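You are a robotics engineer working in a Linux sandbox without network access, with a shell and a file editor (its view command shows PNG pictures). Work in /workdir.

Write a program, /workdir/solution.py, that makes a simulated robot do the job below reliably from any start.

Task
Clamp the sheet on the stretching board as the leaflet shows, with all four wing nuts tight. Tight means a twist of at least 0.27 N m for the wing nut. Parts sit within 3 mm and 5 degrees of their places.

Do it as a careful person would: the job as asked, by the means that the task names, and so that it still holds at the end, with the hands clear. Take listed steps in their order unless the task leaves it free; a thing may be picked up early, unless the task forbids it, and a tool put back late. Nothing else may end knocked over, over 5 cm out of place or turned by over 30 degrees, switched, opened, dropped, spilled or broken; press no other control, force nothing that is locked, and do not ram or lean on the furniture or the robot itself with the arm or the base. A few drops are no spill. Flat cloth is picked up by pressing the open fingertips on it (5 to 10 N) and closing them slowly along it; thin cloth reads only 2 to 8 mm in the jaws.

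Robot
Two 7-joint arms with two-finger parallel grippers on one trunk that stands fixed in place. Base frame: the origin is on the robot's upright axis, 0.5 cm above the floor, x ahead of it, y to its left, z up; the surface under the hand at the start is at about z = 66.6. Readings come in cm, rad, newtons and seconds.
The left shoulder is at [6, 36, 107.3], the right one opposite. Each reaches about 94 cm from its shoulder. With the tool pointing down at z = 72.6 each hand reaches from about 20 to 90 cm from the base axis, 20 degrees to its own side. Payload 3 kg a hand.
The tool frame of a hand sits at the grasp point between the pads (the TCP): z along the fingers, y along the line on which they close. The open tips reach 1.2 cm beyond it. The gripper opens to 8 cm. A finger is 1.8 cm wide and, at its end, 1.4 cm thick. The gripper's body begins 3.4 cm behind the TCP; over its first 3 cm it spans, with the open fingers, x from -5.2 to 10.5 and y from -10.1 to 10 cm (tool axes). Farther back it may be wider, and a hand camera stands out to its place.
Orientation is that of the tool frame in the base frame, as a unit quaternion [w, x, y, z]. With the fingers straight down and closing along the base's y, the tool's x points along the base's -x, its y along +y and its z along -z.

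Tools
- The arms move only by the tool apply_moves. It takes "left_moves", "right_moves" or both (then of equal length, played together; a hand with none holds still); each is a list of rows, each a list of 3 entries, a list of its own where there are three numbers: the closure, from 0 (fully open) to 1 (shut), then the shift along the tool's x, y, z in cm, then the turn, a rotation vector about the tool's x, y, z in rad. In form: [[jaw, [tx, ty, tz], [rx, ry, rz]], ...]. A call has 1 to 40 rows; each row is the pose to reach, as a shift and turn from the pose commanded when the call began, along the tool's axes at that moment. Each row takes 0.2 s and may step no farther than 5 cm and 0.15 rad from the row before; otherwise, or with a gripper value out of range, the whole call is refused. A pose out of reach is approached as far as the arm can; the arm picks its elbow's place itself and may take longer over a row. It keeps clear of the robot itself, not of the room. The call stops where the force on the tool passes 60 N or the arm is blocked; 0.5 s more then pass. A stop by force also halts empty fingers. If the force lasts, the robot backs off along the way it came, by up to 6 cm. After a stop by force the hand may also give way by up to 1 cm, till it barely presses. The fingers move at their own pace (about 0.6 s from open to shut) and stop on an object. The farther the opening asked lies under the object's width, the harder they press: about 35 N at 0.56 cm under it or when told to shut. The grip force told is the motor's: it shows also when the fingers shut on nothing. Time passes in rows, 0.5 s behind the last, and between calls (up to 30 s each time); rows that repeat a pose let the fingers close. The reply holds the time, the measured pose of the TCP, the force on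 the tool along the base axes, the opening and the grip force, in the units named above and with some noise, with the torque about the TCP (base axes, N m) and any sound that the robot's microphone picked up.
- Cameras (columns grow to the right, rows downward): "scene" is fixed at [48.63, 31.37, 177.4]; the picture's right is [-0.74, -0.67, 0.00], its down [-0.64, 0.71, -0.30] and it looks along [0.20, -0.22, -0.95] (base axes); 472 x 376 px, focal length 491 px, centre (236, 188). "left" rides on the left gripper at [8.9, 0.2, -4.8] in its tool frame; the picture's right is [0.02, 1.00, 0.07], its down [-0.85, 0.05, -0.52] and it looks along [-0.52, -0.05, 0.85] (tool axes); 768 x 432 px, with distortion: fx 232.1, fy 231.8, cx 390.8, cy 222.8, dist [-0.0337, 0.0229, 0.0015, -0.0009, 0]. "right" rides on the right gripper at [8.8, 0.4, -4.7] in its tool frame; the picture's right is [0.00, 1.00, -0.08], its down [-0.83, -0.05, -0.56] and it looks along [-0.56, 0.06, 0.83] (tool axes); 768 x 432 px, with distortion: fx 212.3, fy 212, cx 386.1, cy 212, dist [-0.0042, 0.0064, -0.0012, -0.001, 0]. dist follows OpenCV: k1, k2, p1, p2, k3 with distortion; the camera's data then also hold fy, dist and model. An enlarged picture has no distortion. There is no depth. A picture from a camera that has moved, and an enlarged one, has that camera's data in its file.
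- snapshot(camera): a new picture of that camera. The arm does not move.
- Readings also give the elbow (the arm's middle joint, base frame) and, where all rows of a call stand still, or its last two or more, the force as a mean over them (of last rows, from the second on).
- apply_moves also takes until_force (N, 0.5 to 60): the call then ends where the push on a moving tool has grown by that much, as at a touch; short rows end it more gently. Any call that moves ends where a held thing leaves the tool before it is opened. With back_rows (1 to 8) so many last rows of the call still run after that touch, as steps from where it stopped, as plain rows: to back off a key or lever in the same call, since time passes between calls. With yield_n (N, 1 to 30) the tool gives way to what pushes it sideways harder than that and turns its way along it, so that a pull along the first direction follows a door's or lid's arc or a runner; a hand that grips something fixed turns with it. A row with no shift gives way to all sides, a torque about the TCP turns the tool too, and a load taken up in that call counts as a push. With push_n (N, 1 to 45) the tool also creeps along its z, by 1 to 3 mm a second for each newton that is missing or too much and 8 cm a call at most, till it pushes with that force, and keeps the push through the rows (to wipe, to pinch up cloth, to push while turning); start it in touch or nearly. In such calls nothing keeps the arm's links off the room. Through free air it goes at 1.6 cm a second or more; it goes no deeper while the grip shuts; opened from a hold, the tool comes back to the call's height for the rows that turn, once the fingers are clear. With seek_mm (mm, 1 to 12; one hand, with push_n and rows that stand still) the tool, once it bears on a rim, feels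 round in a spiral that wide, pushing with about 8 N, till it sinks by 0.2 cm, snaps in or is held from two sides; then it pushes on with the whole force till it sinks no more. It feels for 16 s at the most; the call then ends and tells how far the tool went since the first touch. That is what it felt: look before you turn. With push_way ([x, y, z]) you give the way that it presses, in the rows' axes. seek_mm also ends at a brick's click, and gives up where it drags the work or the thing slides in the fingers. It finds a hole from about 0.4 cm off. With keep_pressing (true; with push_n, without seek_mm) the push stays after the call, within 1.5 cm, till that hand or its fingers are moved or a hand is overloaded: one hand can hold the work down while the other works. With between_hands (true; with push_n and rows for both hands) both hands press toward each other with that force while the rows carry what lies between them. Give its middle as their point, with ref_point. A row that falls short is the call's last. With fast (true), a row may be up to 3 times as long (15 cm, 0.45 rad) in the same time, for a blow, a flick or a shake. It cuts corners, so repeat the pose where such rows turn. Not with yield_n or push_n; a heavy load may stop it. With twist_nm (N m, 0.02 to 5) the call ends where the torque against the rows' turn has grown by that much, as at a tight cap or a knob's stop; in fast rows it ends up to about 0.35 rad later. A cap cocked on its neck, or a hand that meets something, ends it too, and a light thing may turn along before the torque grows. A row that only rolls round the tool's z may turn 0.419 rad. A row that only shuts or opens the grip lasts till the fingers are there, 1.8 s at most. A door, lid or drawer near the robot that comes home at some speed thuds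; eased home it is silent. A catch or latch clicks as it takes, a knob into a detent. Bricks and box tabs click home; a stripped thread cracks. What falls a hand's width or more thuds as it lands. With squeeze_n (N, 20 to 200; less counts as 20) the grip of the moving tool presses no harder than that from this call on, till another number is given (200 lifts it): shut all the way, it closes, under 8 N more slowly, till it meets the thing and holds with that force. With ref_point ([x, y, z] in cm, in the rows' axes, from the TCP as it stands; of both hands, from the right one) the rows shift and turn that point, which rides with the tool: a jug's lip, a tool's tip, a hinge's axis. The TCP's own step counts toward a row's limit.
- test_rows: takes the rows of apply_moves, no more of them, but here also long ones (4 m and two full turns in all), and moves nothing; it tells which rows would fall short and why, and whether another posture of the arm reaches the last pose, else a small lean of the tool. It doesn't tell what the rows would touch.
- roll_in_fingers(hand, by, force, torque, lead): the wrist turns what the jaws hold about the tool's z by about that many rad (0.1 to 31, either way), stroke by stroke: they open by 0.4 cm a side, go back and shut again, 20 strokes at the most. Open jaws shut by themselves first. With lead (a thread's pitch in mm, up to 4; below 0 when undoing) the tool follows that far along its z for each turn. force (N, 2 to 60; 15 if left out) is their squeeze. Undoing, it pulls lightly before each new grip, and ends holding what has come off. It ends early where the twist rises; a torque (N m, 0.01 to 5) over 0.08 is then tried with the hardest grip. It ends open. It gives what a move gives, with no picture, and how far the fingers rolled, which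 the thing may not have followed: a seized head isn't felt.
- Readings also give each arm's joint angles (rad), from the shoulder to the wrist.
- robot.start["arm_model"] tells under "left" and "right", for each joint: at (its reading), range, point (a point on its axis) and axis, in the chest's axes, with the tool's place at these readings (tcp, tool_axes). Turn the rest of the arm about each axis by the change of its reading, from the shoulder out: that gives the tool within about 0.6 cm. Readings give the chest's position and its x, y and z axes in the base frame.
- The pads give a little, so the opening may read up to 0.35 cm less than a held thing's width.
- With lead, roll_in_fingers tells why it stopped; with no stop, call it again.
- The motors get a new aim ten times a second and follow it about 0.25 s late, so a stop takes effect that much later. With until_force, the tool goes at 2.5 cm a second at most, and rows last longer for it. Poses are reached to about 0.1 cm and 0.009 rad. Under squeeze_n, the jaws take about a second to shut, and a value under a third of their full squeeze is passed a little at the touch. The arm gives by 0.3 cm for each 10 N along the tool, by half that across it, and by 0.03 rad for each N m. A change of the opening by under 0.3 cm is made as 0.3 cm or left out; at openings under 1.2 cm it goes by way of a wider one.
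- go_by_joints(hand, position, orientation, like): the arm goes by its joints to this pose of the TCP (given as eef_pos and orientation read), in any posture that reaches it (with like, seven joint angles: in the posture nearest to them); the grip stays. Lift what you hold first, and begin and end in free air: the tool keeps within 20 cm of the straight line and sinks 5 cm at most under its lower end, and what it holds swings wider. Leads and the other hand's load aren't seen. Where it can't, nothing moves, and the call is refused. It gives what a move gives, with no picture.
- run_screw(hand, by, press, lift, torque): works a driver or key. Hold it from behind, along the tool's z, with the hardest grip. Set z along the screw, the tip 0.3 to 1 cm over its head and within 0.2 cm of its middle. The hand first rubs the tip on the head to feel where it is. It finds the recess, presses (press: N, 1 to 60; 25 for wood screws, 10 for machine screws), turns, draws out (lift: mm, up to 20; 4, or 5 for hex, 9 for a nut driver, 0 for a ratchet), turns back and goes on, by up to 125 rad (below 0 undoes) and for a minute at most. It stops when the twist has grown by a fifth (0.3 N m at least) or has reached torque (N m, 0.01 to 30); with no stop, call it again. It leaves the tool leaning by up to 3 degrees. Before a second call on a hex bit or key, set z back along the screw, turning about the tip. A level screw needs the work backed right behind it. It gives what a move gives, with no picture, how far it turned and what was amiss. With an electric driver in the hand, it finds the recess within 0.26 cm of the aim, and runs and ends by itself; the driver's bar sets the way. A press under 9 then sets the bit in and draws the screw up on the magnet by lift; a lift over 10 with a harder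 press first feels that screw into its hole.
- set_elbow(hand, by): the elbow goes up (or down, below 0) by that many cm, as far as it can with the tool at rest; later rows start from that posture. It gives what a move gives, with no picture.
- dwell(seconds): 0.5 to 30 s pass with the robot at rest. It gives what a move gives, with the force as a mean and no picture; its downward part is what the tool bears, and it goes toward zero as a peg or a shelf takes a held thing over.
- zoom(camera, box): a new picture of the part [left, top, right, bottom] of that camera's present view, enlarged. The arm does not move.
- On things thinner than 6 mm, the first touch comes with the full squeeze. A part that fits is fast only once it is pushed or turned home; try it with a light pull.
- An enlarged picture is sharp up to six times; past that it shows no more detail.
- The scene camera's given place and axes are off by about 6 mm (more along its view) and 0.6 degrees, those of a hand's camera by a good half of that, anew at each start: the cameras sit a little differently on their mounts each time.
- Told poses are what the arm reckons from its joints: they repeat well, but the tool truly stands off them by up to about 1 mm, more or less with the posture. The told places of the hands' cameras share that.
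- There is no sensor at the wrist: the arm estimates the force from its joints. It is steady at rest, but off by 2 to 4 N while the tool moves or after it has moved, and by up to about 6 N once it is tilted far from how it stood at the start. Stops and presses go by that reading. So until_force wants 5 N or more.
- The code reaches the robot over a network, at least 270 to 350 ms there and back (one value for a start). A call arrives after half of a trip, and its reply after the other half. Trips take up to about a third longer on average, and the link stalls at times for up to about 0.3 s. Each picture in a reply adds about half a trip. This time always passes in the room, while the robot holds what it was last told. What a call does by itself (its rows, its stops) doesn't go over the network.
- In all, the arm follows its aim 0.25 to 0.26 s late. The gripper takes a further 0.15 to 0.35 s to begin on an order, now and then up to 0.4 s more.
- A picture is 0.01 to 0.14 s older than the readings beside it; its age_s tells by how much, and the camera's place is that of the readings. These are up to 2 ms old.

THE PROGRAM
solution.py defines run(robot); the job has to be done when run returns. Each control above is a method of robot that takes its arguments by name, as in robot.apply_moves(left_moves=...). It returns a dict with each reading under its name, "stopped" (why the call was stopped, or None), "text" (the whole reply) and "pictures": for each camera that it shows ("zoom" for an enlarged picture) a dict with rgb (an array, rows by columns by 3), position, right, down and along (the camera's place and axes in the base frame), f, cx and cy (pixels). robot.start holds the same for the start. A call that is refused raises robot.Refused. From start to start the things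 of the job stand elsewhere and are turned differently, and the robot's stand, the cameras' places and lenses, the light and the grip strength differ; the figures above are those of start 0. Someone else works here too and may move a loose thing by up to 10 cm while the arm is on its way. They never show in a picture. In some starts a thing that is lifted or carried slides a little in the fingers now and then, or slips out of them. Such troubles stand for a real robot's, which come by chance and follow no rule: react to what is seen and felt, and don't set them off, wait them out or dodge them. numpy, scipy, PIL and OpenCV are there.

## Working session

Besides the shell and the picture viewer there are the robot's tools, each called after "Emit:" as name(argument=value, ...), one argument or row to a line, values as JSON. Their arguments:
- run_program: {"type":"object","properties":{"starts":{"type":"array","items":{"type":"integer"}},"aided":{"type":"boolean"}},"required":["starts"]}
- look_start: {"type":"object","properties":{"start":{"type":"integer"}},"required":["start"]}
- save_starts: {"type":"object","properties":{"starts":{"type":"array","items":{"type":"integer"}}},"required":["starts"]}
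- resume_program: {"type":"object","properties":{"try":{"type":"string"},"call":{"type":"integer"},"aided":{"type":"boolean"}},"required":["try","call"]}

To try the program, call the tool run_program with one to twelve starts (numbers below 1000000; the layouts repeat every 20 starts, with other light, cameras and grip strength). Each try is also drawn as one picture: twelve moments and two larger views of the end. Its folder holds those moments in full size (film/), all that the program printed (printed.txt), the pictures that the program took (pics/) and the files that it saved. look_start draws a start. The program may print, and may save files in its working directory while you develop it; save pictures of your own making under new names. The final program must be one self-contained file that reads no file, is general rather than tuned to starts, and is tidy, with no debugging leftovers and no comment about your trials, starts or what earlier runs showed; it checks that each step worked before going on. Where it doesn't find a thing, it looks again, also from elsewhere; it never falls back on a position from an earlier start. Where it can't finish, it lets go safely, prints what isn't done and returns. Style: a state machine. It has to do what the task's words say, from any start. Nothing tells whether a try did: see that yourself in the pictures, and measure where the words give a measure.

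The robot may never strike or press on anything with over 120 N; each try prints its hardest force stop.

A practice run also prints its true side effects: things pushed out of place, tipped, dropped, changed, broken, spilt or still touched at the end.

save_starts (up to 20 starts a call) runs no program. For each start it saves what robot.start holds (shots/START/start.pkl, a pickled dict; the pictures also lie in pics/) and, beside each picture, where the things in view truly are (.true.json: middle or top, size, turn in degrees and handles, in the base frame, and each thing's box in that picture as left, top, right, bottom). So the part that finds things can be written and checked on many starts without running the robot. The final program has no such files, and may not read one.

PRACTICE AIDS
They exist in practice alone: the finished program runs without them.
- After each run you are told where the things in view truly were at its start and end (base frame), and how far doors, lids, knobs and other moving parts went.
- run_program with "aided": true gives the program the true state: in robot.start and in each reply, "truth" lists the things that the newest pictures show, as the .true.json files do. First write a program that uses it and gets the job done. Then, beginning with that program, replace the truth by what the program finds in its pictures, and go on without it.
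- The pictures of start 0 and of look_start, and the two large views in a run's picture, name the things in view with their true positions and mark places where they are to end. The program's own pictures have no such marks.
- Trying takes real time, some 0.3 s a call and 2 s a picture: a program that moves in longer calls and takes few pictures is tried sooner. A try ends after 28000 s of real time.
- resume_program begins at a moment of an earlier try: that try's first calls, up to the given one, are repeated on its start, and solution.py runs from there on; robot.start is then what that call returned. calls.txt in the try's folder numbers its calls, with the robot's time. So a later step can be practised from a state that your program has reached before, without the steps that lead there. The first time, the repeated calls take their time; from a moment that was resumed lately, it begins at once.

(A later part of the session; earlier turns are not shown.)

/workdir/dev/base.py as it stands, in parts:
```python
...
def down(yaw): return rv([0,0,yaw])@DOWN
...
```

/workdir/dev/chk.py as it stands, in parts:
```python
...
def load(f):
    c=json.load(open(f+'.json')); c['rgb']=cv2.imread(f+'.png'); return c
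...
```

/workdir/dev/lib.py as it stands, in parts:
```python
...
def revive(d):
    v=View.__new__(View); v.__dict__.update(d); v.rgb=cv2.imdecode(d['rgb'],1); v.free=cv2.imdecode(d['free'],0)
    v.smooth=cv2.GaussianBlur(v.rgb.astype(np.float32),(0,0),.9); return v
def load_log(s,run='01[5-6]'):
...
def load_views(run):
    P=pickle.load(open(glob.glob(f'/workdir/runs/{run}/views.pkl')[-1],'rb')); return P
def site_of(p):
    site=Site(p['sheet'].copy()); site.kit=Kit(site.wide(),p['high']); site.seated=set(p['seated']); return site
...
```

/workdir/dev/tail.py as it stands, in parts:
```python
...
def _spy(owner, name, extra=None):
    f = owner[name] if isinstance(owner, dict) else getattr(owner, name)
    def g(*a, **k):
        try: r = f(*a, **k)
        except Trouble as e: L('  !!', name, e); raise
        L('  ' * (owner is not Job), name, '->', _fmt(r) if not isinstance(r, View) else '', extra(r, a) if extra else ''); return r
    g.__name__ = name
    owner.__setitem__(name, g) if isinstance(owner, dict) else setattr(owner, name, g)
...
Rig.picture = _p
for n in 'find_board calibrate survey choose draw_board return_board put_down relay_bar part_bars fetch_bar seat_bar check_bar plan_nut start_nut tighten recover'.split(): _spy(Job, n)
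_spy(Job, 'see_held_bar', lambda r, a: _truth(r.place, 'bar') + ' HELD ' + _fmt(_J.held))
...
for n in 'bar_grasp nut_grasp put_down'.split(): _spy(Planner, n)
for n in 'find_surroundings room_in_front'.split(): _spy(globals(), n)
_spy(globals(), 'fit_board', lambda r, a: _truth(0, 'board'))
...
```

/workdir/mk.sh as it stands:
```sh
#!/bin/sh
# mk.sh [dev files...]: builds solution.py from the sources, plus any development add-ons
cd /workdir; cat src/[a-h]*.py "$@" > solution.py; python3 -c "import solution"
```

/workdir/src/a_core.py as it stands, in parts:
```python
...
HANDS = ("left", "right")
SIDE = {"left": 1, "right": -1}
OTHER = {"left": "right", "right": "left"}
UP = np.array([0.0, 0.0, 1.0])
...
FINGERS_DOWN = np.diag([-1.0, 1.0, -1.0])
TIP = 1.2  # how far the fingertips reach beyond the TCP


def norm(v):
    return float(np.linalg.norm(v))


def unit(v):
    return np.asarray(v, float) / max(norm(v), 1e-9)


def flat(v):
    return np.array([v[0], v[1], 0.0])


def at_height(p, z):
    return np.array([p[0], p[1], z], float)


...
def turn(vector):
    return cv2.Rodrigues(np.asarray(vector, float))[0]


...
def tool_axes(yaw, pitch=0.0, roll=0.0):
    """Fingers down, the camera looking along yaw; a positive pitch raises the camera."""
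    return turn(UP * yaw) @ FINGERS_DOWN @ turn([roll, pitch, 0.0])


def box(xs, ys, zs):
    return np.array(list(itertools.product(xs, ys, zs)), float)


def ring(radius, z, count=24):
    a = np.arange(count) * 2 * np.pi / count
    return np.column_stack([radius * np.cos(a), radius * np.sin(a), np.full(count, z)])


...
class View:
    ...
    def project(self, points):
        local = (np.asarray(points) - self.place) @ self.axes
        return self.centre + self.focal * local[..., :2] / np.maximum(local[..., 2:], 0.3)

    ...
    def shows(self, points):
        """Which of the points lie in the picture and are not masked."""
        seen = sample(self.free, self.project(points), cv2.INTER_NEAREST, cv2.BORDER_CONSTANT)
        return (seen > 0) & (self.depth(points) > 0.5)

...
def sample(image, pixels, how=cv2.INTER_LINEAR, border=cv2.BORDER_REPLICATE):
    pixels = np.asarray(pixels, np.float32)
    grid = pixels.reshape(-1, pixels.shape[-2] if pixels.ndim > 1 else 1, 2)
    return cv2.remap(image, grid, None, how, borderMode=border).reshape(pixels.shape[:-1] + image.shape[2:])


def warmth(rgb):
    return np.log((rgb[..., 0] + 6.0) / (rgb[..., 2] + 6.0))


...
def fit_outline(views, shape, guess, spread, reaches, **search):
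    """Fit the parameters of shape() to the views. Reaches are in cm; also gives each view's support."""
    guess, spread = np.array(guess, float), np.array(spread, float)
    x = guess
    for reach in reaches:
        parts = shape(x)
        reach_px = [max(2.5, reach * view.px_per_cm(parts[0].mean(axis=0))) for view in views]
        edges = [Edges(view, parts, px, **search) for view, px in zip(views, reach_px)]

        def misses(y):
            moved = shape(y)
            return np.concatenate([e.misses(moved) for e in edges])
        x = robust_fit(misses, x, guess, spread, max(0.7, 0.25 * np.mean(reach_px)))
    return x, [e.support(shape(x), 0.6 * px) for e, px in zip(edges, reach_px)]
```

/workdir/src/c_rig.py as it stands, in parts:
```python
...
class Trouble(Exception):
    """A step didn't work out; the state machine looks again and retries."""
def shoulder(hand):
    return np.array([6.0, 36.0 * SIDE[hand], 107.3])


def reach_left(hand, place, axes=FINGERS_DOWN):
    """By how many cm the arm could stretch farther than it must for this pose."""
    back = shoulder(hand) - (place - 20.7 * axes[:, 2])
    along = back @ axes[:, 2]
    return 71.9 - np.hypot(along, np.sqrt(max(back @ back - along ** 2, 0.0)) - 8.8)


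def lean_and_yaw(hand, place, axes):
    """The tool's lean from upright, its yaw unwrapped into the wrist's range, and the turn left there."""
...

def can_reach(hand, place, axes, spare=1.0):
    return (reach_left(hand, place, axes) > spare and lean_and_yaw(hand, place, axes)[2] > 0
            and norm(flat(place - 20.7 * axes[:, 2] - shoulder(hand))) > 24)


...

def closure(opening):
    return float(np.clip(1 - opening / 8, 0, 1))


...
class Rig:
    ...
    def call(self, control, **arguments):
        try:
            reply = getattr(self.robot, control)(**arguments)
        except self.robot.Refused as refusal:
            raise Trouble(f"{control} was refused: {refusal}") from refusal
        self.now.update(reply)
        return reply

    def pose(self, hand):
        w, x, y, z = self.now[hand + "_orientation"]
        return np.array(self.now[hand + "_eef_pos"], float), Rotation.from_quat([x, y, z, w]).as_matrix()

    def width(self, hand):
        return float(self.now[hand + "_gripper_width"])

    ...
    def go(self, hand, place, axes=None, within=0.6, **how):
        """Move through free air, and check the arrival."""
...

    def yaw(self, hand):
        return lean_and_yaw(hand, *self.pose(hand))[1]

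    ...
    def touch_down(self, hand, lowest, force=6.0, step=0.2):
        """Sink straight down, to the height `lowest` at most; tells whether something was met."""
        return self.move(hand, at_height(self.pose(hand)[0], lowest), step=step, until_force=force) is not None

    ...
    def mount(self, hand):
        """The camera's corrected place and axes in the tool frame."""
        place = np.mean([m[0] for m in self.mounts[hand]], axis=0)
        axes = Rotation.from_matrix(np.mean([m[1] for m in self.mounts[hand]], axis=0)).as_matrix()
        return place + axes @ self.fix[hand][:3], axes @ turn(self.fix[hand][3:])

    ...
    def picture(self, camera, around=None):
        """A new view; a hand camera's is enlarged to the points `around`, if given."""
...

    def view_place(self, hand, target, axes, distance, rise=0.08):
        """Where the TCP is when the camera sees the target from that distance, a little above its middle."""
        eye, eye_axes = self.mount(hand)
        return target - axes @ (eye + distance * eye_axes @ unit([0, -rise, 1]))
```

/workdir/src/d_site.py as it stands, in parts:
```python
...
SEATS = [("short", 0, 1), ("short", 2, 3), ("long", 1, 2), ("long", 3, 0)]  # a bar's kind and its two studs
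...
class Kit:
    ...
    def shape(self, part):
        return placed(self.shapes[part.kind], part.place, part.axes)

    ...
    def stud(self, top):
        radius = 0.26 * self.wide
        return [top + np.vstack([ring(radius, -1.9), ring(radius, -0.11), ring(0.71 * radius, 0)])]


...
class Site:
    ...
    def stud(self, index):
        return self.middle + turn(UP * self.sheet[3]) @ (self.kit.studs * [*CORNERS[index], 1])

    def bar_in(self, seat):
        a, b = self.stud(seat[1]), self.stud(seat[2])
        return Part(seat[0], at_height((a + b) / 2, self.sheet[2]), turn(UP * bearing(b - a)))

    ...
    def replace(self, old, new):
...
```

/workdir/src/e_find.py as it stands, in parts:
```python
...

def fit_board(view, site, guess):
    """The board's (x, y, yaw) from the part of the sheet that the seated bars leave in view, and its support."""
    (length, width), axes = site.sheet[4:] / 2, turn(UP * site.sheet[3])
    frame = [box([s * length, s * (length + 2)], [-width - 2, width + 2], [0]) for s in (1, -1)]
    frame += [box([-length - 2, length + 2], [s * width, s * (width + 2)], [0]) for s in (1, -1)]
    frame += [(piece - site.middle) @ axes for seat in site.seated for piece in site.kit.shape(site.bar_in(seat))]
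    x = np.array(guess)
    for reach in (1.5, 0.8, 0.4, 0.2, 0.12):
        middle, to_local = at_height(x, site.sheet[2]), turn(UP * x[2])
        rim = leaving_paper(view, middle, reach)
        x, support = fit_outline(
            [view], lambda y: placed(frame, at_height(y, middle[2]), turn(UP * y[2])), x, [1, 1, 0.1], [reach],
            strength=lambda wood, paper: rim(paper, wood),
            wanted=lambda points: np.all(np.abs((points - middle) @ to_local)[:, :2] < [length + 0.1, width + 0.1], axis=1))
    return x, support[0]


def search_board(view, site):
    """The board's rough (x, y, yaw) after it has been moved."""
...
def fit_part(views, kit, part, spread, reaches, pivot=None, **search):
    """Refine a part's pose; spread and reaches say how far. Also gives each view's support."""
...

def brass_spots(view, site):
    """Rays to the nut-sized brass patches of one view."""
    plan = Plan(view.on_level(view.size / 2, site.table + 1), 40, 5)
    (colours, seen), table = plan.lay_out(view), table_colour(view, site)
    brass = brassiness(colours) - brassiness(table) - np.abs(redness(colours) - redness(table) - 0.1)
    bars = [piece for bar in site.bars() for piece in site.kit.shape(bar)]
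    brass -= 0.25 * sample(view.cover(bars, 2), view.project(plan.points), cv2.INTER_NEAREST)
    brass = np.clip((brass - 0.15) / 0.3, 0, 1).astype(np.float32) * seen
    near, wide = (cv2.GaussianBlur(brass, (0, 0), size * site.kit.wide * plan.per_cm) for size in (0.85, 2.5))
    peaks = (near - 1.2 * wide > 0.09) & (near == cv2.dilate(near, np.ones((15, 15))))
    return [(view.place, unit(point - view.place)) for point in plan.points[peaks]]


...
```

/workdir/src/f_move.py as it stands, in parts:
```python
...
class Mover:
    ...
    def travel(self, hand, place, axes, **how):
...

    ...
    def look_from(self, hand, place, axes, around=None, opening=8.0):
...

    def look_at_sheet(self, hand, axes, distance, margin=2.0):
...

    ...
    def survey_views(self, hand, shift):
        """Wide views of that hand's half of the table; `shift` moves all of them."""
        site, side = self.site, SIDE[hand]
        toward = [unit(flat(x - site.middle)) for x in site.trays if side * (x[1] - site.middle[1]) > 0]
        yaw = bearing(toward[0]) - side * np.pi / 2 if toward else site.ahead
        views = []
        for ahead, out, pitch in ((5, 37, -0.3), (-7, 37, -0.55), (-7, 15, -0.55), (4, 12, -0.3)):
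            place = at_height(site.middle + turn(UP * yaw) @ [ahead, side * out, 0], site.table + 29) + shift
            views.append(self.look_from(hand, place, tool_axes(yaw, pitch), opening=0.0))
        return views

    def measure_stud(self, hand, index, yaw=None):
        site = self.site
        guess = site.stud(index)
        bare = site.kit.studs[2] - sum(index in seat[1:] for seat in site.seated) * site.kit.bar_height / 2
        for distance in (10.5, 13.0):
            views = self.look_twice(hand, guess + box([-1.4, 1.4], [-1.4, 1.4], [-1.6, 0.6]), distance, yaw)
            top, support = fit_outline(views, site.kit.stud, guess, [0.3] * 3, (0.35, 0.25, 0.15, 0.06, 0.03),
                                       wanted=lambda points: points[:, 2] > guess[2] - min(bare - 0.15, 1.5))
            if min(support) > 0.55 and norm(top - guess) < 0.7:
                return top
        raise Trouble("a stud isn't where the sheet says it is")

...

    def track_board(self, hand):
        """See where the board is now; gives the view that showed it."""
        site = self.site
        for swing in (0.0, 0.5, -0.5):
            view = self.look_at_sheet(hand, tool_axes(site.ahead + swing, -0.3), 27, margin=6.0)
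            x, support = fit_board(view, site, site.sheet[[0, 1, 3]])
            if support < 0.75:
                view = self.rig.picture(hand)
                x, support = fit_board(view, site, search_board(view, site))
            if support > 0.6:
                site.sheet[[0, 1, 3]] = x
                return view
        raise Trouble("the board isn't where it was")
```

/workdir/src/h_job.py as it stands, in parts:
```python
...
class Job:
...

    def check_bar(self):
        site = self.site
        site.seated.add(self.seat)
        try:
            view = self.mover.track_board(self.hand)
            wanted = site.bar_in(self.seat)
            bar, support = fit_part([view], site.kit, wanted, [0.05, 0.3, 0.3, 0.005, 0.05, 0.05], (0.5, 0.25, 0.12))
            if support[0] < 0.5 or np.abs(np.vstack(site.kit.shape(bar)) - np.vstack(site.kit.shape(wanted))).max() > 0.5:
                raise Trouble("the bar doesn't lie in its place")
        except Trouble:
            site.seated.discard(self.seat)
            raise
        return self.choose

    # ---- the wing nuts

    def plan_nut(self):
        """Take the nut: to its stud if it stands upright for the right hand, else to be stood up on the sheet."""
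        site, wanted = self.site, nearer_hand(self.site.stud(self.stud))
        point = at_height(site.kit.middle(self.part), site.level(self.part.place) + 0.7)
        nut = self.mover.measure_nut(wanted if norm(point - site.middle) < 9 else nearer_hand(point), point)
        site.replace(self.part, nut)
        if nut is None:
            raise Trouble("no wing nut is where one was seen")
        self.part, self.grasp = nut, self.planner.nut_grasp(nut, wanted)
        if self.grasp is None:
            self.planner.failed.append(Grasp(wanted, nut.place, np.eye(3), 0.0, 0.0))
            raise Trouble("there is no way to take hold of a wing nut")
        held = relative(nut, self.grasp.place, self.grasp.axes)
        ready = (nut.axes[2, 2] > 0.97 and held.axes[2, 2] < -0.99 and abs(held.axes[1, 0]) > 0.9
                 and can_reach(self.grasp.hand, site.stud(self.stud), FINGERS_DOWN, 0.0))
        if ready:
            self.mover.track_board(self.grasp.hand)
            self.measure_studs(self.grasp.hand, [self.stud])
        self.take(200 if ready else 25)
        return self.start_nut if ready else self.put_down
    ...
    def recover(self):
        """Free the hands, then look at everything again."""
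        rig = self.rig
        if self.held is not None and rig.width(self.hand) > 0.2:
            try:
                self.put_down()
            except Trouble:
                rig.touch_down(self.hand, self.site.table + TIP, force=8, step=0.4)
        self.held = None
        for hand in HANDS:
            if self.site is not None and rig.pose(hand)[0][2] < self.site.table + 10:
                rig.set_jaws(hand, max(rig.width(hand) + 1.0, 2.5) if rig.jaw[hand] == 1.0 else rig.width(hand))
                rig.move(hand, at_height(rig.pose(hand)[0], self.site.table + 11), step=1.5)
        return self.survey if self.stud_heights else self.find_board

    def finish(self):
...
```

View /workdir/tmp/m.png

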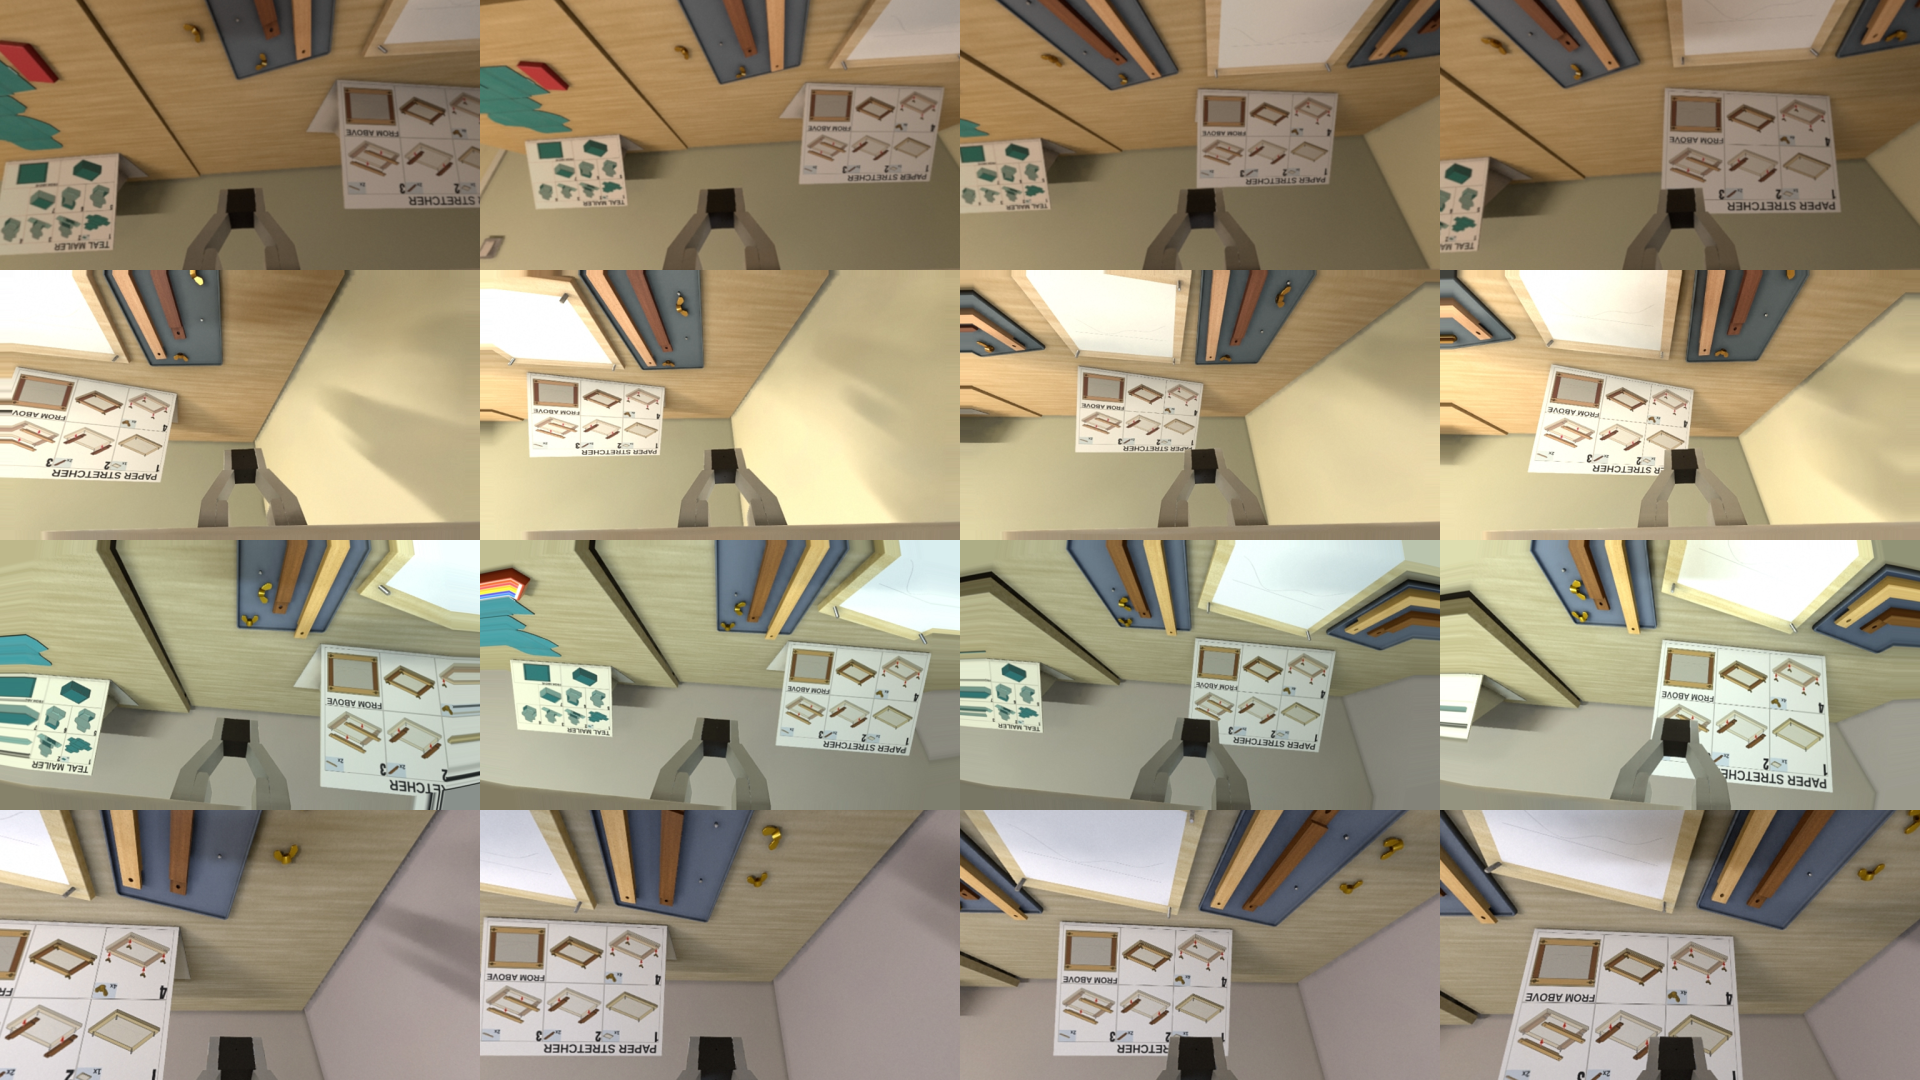

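```bash
cd /workdir && grep -n "survey" -B2 -A6 dev/exp3.py | cut -c1-220 | head -50; python3 - <<'EOF'
import pickle,numpy as np
np.set_printoptions(precision=3,suppress=True)
s=pickle.load(open('/workdir/shots/0/start.pkl','rb'))
print([k for k in s])
m=s['arm_model']
print({k:type(v) for k,v in m.items()})
for h in ('left','right'):
    a=m[h]; print(a if not isinstance(a,dict) else {k:v for k,v in a.items()})
EOF
```

```text
43-        row=heading(site.ahead+SIDE[h]*np.pi/2); fw=heading(site.ahead); R=tool_axes(site.ahead,-.26)
44-        for side,on in ((38,-8),(20,-8),(12,3)):
45:            job.travel(h,within_reach(h,at_height(site.middle+row*side+fw*on,site.table+27),R),R,hold=2,opening=0); job.pic('survey',h); note()
46-        for yaw,a,r,D in ((0,-.2,0,22),(1,.14,0,25),(0,.26,0,28),(-1,.14,0,25),(0,.2,.35*SIDE[h],21)):
47-            R=tool_axes(site.ahead/2-.2*SIDE[h]+yaw,a,r); job.travel(h,within_reach(h,rig.view_place(h,site.middle,R,D),R),R,hold=2,opening=8); views[h].append(job.pic('cal',h,sheet_shape(site.sheet+[0,0,0,0,2,2])[0])
48-        site.sheet,fx,sup=fit_mounts(views,pads,site.sheet,rig.fix,(1.5,1,.6,.3)); rig.fix.update(fx)
49-        R=tool_axes(-.3*SIDE[h],0.0); job.travel(h,within_reach(h,site.middle+UP*4.5+R[:,0]*7,R),R,opening=0,hold=3); p,R=rig.pose(h)
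50-        v=job.pic('pads',h,p+box([-1,1],[-1.5,1.5],[-1,1.5])@R.T); v.free[:]=1; pads[h]=(v,*rig.tool_in(h,v))
51-        site.sheet,fx,sup=fit_mounts(views,pads,site.sheet,rig.fix,(.5,.25,.1)); print(h,site.sheet,np.round(sup[h],2)); rig.fix.update(fx)
['stopped', 'text', 'clock', 'left_eef_pos', 'left_orientation', 'left_force', 'left_moment', 'left_gripper_width', 'left_grasp_force', 'left_joint angles', 'left_elbow', 'right_eef_pos', 'right_orientation', 'right_force', 'right_moment', 'right_gripper_width', 'right_grasp_force', 'right_joint angles', 'right_elbow', 'chest position', 'chest axes', 'pictures', 'arm_model']
{'left': <class 'dict'>, 'right': <class 'dict'>}
{'at': [0.30753, -0.00681, 0.1042, 2.43596, 0.00122, 0.71227, 0.40998], 'range': [[-2.86234, 2.86234], [-1.72788, 1.72788], [-2.86234, 2.86234], [0.10472, 3.03687], [-2.86234, 2.86234], [-0.57596, 3.12414], [-3.64774, 2.07694]], 'point': [[6.0, 36.0, 0.0], [6.0, 36.0, 0.0], [5.8, 36.07, 31.6], [13.36, 32.76, 31.66], [42.09, 20.24, 7.99], [42.09, 20.24, 7.99], [50.16, 16.72, -2.71]], 'axis': [[0.0, 0.0, -1.0], [0.3026, 0.9531, 0.0], [0.0065, -0.0021, -1.0], [0.4001, 0.9165, 0.0007], [-0.5993, 0.2611, 0.7568], [0.3993, 0.9168, -0.0001], [-0.0001, 0.0001, 1.0]], 'slides': [False, False, False, False, False, False, False], 'tcp': [50.16, 16.72, -12.71], 'tool_axes': [[-1.0, 0.0008, -0.0001], [0.0008, 1.0, -0.0001], [0.0001, -0.0001, -1.0]]}
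{'at': [0.10193, 0.23702, 0.03176, 2.0567, -0.00995, 0.84823, 0.1391], 'range': [[-2.86234, 2.86234], [-1.72788, 1.72788], [-2.86234, 2.86234], [0.10472, 3.03687], [-2.86234, 2.86234], [-0.57596, 3.12414], [-3.64774, 2.07694]], 'point': [[6.0, -36.0, 0.0], [6.0, -36.0, 0.0], [13.38, -35.25, 30.72], [21.33, -34.17, 28.78], [55.26, -29.5, 9.56], [55.26, -29.5, 9.56], [63.97, -28.27, -1.14]], 'axis': [[0.0, 0.0, 1.0], [-0.1017, 0.9948, 0.0], [0.2336, 0.0239, 0.972], [-0.1323, 0.9912, 0.0075], [0.7426, 0.1041, -0.6615], [-0.1389, 0.9903, -0.0001], [-0.0003, -0.0001, -1.0]], 'slides': [False, False, False, False, False, False, False], 'tcp': [63.97, -28.27, -11.14], 'tool_axes': [[-1.0, -0.0002, 0.0003], [-0.0002, 1.0, -0.0001], [-0.0003, -0.0001, -1.0]]}
```

```bash
cd /workdir && cat > /tmp/v.py <<'EOF'
import sys; sys.path.insert(0,'/workdir/dev')
from lib import *
L,site,T=load_log(100,'015')
for tag,h,v,p in L[:10]: print(tag,h,p[0]-site.middle,p[1][:,2],'cam',v.axes[:,2])
for i in range(21):
    s=pickle.load(open(f'shots/{i}/start.pkl','rb'))
    print(i,[(round(s['pictures'][h]['f']),s['pictures'][h]['rgb'].shape[:2]) for h in HANDS],s['left_joint angles'],s['right_joint angles'])
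EOF
python3 /tmp/v.py; head -c 1500 runs/016_start107/calls.txt
```

```text
survey right [-15.72 -36.49  25.53] [ 0.256 -0.052 -0.965] cam [ 0.771 -0.186 -0.609]
survey right [-11.94 -18.79  25.47] [ 0.25  -0.052 -0.967] cam [ 0.767 -0.188 -0.613]
survey right [  0.38 -13.35  25.46] [ 0.25  -0.052 -0.967] cam [ 0.768 -0.188 -0.613]
cal right [-5.64 -1.31 12.9 ] [ 0.196  0.019 -0.98 ] cam [ 0.751  0.047 -0.659]
cal right [-3.21 -3.95 16.71] [-0.062 -0.124 -0.99 ] cam [ 0.248  0.423 -0.872]
cal right [-6.51 -3.48 19.79] [-0.255 -0.03  -0.967] cam [ 0.383  0.006 -0.924]
cal right [-3.13  0.12 16.76] [-0.091  0.113 -0.989] cam [ 0.279 -0.399 -0.874]
cal right [-1.75 -6.25 12.44] [-0.226  0.319 -0.921] cam [ 0.41   0.307 -0.859]
pads right [-6.59 -2.09  4.57] [-0.003  0.004 -1.   ] cam [ 0.585  0.154 -0.796]
survey left [-0.62 38.84 25.3 ] [ 0.252 -0.048 -0.966] cam [ 0.772 -0.114 -0.625]
0 [(232, (432, 768)), (212, (432, 768))] [0.307, -0.007, 0.105, 2.436, 0.002, 0.712, 0.41] [0.101, 0.237, 0.031, 2.056, -0.01, 0.848, 0.14]
1 [(275, (432, 768)), (231, (432, 768))] [-0.482, -0.37, 0.035, 2.67, 0.019, 0.841, -0.459] [0.677, 0.192, 0.086, 2.035, -0.021, 0.913, 0.773]
2 [(357, (432, 768)), (219, (432, 768))] [0.038, -0.586, 0.014, 2.55, 0.007, 1.176, 0.049] [0.489, 0.044, 0.127, 2.061, -0.005, 1.038, 0.62]
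3 [(295, (432, 768)), (230, (432, 768))] [0.188, -0.178, 0.098, 2.592, 0.026, 0.728, 0.267] [0.187, -0.023, 0.136, 2.515, 0.005, 0.651, 0.318]
4 [(214, (432, 768)), (255, (432, 768))] [0.15, -0.086, 0.08, 2.238, 0.009, 0.99, 0.225] [0.178, -0.103, 0.094, 2.264, 0.012, 0.979, 0.265]
5 [(235, (432, 768)), (256, (432, 768))] [0.077, 0.035, 0.065, 2.068, -0.002, 1.038, 0.143] [0.145, -0.028, 0.11, 2.1, 0.003, 1.07, 0.253]
6 [(260, (432, 768)), (268, (432, 768))] [0.099, 0.192, 0.061, 1.983, -0.014, 0.967, 0.168] [0.093, 0.136, 0.052, 1.979, -0.009, 1.025, 0.148]
7 [(241, (432, 768)), (221, (432, 768))] [0.152, 0.211, 0.129, 2.262, -0.044, 0.67, 0.314] [0.264, 0.031, 0.084, 2.269, -0.003, 0.843, 0.351]
8 [(254, (432, 768)), (307, (432, 768))] [0.152, -0.267, 0.091, 2.206, 0.026, 1.201, 0.23] [0.155, -0.33, 0.155, 2.199, 0.052, 1.269, 0.284]
9 [(253, (432, 768)), (276, (432, 768))] [0.194, 0.141, 0.084, 2.016, -0.014, 0.983, 0.284] [0.096, -0.047, 0.086, 2.299, 0.005, 0.892, 0.178]
10 [(236, (432, 768)), (251, (432, 768))] [-0.04, -0.026, -0.03, 2.246, -0.002, 0.922, -0.07] [0.314, 0.246, 0.068, 1.742, -0.017, 1.154, 0.387]
11 [(262, (432, 768)), (240, (432, 768))] [0.387, -0.168, 0.087, 2.093, 0.016, 1.216, 0.466] [0.113, -0.548, 0.091, 2.508, 0.051, 1.178, 0.171]
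12 [(212, (432, 768)), (214, (432, 768))] [0.131, -0.316, 0.073, 2.135, 0.024, 1.323, 0.194] [0.19, 0.213, 0.08, 1.696, -0.017, 1.234, 0.274]
13 [(202, (432, 768)), (213, (432, 768))] [-0.148, -0.674, -0.038, 2.45, -0.026, 1.365, -0.175] [0.705, 0.113, 0.079, 1.492, -0.009, 1.536, 0.785]
14 [(260, (432, 768)), (237, (432, 768))] [0.143, -0.278, 0.141, 2.201, 0.044, 1.213, 0.267] [0.099, -0.176, 0.091, 2.025, 0.016, 1.293, 0.183]
15 [(231, (432, 768)), (211, (432, 768))] [-0.042, -0.129, 0.017, 2.416, 0.003, 0.855, -0.026] [0.354, -0.026, 0.133, 2.347, 0.005, 0.819, 0.482]
16 [(250, (432, 768)), (222, (432, 768))] [0.15, 0.014, 0.066, 2.452, -0.002, 0.675, 0.218] [0.213, 0.483, 0.084, 2.005, -0.065, 0.654, 0.335]
17 [(227, (432, 768)), (212, (432, 768))] [0.182, -0.209, 0.112, 2.36, 0.028, 0.99, 0.276] [0.18, -0.077, 0.087, 2.412, 0.01, 0.806, 0.258]
18 [(204, (432, 768)), (263, (432, 768))] [0.257, 0.15, 0.119, 1.737, -0.019, 1.255, 0.379] [0.028, -0.183, 0.0, 2.262, 0.0, 1.063, 0.028]
19 [(272, (432, 768)), (246, (432, 768))] [-0.73, -0.094, -0.058, 2.656, -0.01, 0.581, -0.778] [0.091, 0.19, 0.089, 2.119, -0.019, 0.834, 0.197]
20 [(264, (432, 768)), (274, (432, 768))] [0.093, 0.094, 0.068, 2.396, -0.01, 0.651, 0.169] [0.093, 0.063, 0.07, 2.222, -0.005, 0.857, 0.166]
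1 0.2 s snapshot
2 0.7 s snapshot
3 1.2 s snapshot
4 5.5 s apply_moves
5 10.1 s apply_moves
6 10.4 s zoom
7 14.6 s apply_moves
8 15.0 s zoom
9 18.9 s apply_moves
10 19.2 s zoom
11 23.2 s apply_moves
12 23.5 s zoom
13 27.8 s apply_moves
14 28.1 s zoom
15 32.7 s apply_moves
16 33.0 s zoom
17 38.9 s apply_moves
18 44.6 s apply_moves
19 45.0 s zoom
20 49.1 s apply_moves
21 49.4 s zoom
22 53.4 s apply_moves
23 53.7 s zoom
24 57.6 s apply_moves
25 58.0 s zoom
26 62.1 s apply_moves
27 62.5 s zoom
28 67.1 s apply_moves
29 67.4 s zoom
30 70.4 s apply_moves
31 70.7 s zoom
32 73.2 s apply_moves
33 73.5 s zoom
34 79.1 s apply_moves
35 79.4 s snapshot
36 83.3 s apply_moves
37 83.6 s snapshot
38 87.0 s apply_moves
39 87.3 s snapshot
40 90.0 s apply_moves
41 90.3 s snapshot
42 94.6 s apply_moves
43 97.4 s apply_moves
44 97.7 s snapshot
45 102.0 s apply_moves
46 102.3 s snapshot
47 105.6 s apply_moves
48 105.9 s snapshot
49 108.6 s apply_moves
50 108.9 s snapshot
51 113.5 s apply_moves
52 113.8 s zoom
53 120.6 s apply_moves
54 120.9 s snapshot
55 124.2 s apply_moves
56 124.6 s snapshot
57 126.7 s apply_moves
58 127.8 s apply_moves
59 129.1 s apply_moves
60 133.8 s apply_moves
61 134.2 s snapshot
62 136.9 s apply_moves
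63 137.2 s snapshot
64 138.5 s apply_moves
65 139.5 s apply_moves
66 140.6 s apply_moves
67 141.6 s apply_moves
68 142.8 s apply_moves
69 143.8 s apply_moves
70 144.8 s apply_moves
71 145.8 s apply_moves
72 147.0 s apply_moves
73 148.0 s apply_moves
74 149.0 s apply_moves
75 15
```

```bash
cd /workdir && cat > dev/ed.py <<'EOF'
def sub(f,a,b,n=1):
    p='/workdir/'+(f if '/' in f else 'src/'+f); s=open(p).read()
    assert s.count(a)==n,(f,s.count(a),a[:60]); open(p,'w').write(s.replace(a,b))
def cut(f,start,end,new):
    p='/workdir/'+(f if '/' in f else 'src/'+f); s=open(p).read()
    assert s.count(start)==1,(f,s.count(start),start); i=s.index(start); j=s.index(end,i+len(start)) if end else len(s)
    open(p,'w').write(s[:i]+new+s[j:])
EOF
cat > /tmp/e.py <<'EOF'
import sys; sys.path.insert(0,'/workdir/dev')
from ed import *
cut('c_rig.py','def can_reach','def closure','''def wrist_out(hand, place, axes):
    """The level way from the shoulder to the wrist; the arm is cramped where it is short."""
    return flat(place - WRIST * axes[:, 2] - shoulder(hand))


def can_reach(hand, place, axes, spare=1.0):
    return (reach_left(hand, place, axes) > spare and lean_and_yaw(hand, place, axes)[2] > 0
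            and norm(wrist_out(hand, place, axes)) > 22)


def within_reach(hand, place, axes):
    """The place, moved toward or away from the shoulder as far as the arm needs it."""
    out = wrist_out(hand, place, axes)
    place = place + unit(out) * max(29.0 - norm(out), 0.0)
    for _ in range(6):
        place = place - unit(out) * max(3.0 - reach_left(hand, place, axes), 0.0)
    return place


''')
sub('c_rig.py','place - 20.7 * axes','place - WRIST * axes')
sub('a_core.py',"beyond the TCP\n","beyond the TCP\nWRIST = 20.7  # how far the wrist lies behind it\n")
sub('c_rig.py','''    def yaw(self, hand):''','''    def unwind(self, hand, place):
        """If the arm has wound itself up, take it to that place in the posture that it started in."""
        joints = self.now[hand + "_joint angles"]
        if abs(joints[2]) > 1.4 or abs(joints[4]) > 1.8:
            self.call("go_by_joints", hand=hand, position=list(map(float, place)), orientation=[0.0, 0.0, 1.0, 0.0],
                      like=list(self.robot.start[hand + "_joint angles"]))

    def yaw(self, hand):''')
sub('c_rig.py','''    def view_place(''','''    def downward_pitch(self, hand):
        """The tool's pitch at which the camera looks nearly straight down."""
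        along = self.mount(hand)[1][:, 2]
        return np.arctan2(-along[0], along[2]) - 0.25

    def view_place(''')
cut('f_move.py','        views = []\n        for ahead, out, pitch','    def measure_stud','''        axes = tool_axes(yaw, self.rig.downward_pitch(hand))
        centre = at_height(site.middle, site.table + 35) + shift - axes @ self.rig.mount(hand)[0]
        return [self.look_from(hand, centre + turn(UP * yaw) @ [ahead, side * out, 0], axes, opening=0.0)
                for ahead, out in ((-14, 38), (-4, 34), (-14, 18), (-4, 12))]

''')
sub('f_move.py','tool_axes(site.ahead + swing, -0.3), 27, margin=6.0)','tool_axes(site.ahead + swing, self.rig.downward_pitch(hand)), 27, 6.0)')
sub('e_find.py','''def brass_spots(''','''def bar_on_studs(view, site, seat):
    """How far the higher end of the bar on the seat's studs is above its place; None if no bar is on them."""
    kit, wanted = site.kit, site.bar_in(seat)
    paper = np.median(warmth(sample(view.smooth, view.project(site.middle + ring(4.0, 0)))))
    inward = np.sign((site.middle - wanted.place) @ wanted.axes[:, 1])
    strip = box(np.linspace(-0.3, 0.3, 20) * kit.size[seat[0]][0], [0.38 * inward * kit.bar_width], [kit.bar_height / 2])
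    for rise in (0.0, 0.8, 1.6):
        bar, support = fit_part([view], kit, wanted._replace(place=wanted.place + rise * UP),
                                [0.01, 0.01, 0.5, 0.002, 0.05, 0.001], (0.4, 0.25, 0.15))
        points = bar.place + strip @ bar.axes.T
        wooden = warmth(sample(view.smooth, view.project(points)))[view.shows(points)] > paper + 0.15
        if support[0] > 0.6 and norm(flat(bar.place - wanted.place)) < 0.3 and wooden.sum() > 0.8 * len(wooden):
            return bar.place[2] - wanted.place[2] + abs(bar.axes[2, 0]) * kit.size[seat[0]][0] / 2
    return None


def brass_spots(''')
EOF
python3 /tmp/e.py; cat > /tmp/v.py <<'EOF'
import sys; sys.path.insert(0,'/workdir/dev')
from lib import *
ims=[]
for r in ('016_start112','016_start118'):
    P=load_views(r); S=[p for p in P if 'track_board' in p['by']]
    site=site_of(S[1])
    for p in S[:8]:
        v=revive(p['view']); print(r,p['call'],p['by'][0],[bar_on_studs(v,site,s) for s in SEATS])
EOF
python3 /tmp/v.py
```

```text
016_start112 52 survey [None, np.float64(1.7222513837449989), np.float64(0.6933429592750474), None]
016_start112 71 survey [None, np.float64(1.0798491596897688), np.float64(0.4977269885120717), None]
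016_start112 90 survey [None, np.float64(1.6666197508672993), np.float64(0.7132731901172421), None]
016_start112 109 survey [None, None, np.float64(0.5298743387626438), None]
016_start112 128 survey [None, np.float64(1.7420095761552674), np.float64(0.7387533180047028), None]
016_start112 131 fetch_bar [None, np.float64(1.7462444872273153), np.float64(0.7076311621984722), None]
016_start112 156 check_bar [np.float64(0.017362669515435185), np.float64(1.6849769561182772), np.float64(0.766467650781692), None]
016_start112 175 survey [np.float64(0.0021908487931822512), None, np.float64(0.49001682177629885), None]
016_start118 52 survey [None, None, np.float64(0.6912467646567522), None]
016_start118 71 survey [None, None, np.float64(0.6147780111662065), None]
016_start118 75 fetch_bar [None, None, np.float64(0.6565206199959553), None]
016_start118 102 check_bar [np.float64(0.06373872257611189), None, np.float64(0.6424582950615914), None]
016_start118 121 survey [np.float64(-0.07226720147415774), None, np.float64(0.5713944490592167), None]
016_start118 140 survey [np.float64(-0.03372042015184297), None, np.float64(0.5772416949183892), None]
016_start118 160 survey [np.float64(-0.07083392706852772), None, np.float64(0.5781990137776766), None]
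016_start118 165 fetch_bar [np.float64(0.010056091842817916), None, np.float64(0.5908030618791285), None]
```

```bash
cd /workdir && cat > /tmp/e.py <<'EOF'
import sys; sys.path.insert(0,'/workdir/dev')
from ed import *
sub('e_find.py','def fit_board(view, site, guess):','def fit_board(view, site, guess, reaches):')
sub('e_find.py','for reach in (1.5, 0.8, 0.4, 0.2, 0.12):','for reach in reaches:')
cut('e_find.py','def bar_on_studs','def brass_spots','''def bar_on_studs(view, site, seat):
    """How far the higher end of the bar on the seat's studs is above its place; None if no bar shows there."""
    kit, wanted = site.kit, site.bar_in(seat)
    for rise in (0.0, 0.8, 1.6):
        bar, support = fit_part([view], kit, wanted._replace(place=wanted.place + rise * UP),
                                [0.01, 0.01, 0.5, 0.002, 0.05, 0.001], (0.4, 0.25, 0.15))
        if support[0] > 0.55 and norm(flat(bar.place - wanted.place)) < 0.3:
            return bar.place[2] - wanted.place[2] + abs(bar.axes[2, 0]) * kit.size[seat[0]][0] / 2
    return None


''')
cut('f_move.py','    def track_board','','''    def track_board(self, hand):
        """See where the board is now; gives the view that showed it, and how much of the sheet's rim fits."""
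        site, reaches = self.site, (1.5, 0.8, 0.35, 0.2, 0.12)
        for swing in (0.0, 0.5, -0.5):
            view = self.look_at_sheet(hand, tool_axes(site.ahead + swing, self.rig.downward_pitch(hand)), 27, 8.0)
            x, support = fit_board(view, site, site.sheet[[0, 1, 3]], reaches[2:])
            if support < 0.68:
                x, support = fit_board(view, site, site.sheet[[0, 1, 3]], reaches)
            if support < 0.68:
                view = self.rig.picture(hand)
                x, support = fit_board(view, site, search_board(view, site), reaches)
            if support > 0.6:
                site.sheet[[0, 1, 3]] = x
                return view, support
        raise Trouble("the board isn't where it was")
''')
cut('h_job.py','    def check_bar','    # ---- the wing nuts','''    def check_bar(self):
        site = self.site
        site.seated.add(self.seat)
        try:
            view, support = self.mover.track_board(self.hand)
        finally:
            site.seated.discard(self.seat)
        rise = bar_on_studs(view, site, self.seat)
        if rise is None:
            raise Trouble("the bar isn't on its studs")
        if abs(rise) > 0.35 or support < 0.9:
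            return self.press_bar
        site.seated.add(self.seat)
        return self.choose

    def press_bar(self):
        """Press both ends of a bar that may hang on its studs, and feel whether they are down."""
        rig, site = self.rig, self.site
        a, b = (site.stud(i) for i in self.seat[1:])
        rest, rises = site.sheet[2] + site.kit.bar_height + TIP, []
        for share in (0.2, 0.8) * 3:
            place = at_height(a + share * (b - a), rest + 3.0)
            hand = self.hand = self.hand if can_reach(self.hand, place - 3.0 * UP, FINGERS_DOWN) else OTHER[self.hand]
            self.mover.travel(hand, place, tool_axes(site.ahead), opening=0.0)
            rig.touch_down(hand, rest - 0.8, force=12, step=0.15)
            rises.append(rig.pose(hand)[0][2] - rest)
            rig.go(hand, place)
            if len(rises) > 1 and np.abs(rises[-2:]).max() < 0.3:
                site.seated.add(self.seat)
                return self.choose
            if rises[-1] < -0.4:
                break
        raise Trouble("the bar doesn't lie in its place")

''')
sub('h_job.py','''        if self.held is not None and rig.width(self.hand) > 0.2:
''','''        lost_bar = self.held is not None and self.held.kind != "nut" and rig.width(self.hand) < 0.2
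        if self.held is not None and rig.width(self.hand) > 0.2:
''')
sub('h_job.py','''        return self.survey if self.stud_heights else self.find_board
''','''            if self.site is not None:
                rig.unwind(hand, [48, 36 * SIDE[hand], self.site.table + 30])
        return self.check_bar if lost_bar else self.survey if self.stud_heights else self.find_board
''')
sub('dev/tail.py',"check_bar plan_nut","check_bar press_bar plan_nut")
sub('dev/tail.py',"split(): _spy(Job, n)","split(): _spy(Job, n, lambda r, a: 'q35 %s' % [np.round(np.array(_J.rig.now[h + '_joint angles'])[[2, 4]], 1).tolist() for h in HANDS])")
sub('dev/tail.py',"'find_surroundings room_in_front'","'find_surroundings room_in_front bar_on_studs'")
EOF
python3 /tmp/e.py && ./mk.sh dev/tail.py
```

```text
(no output)
```

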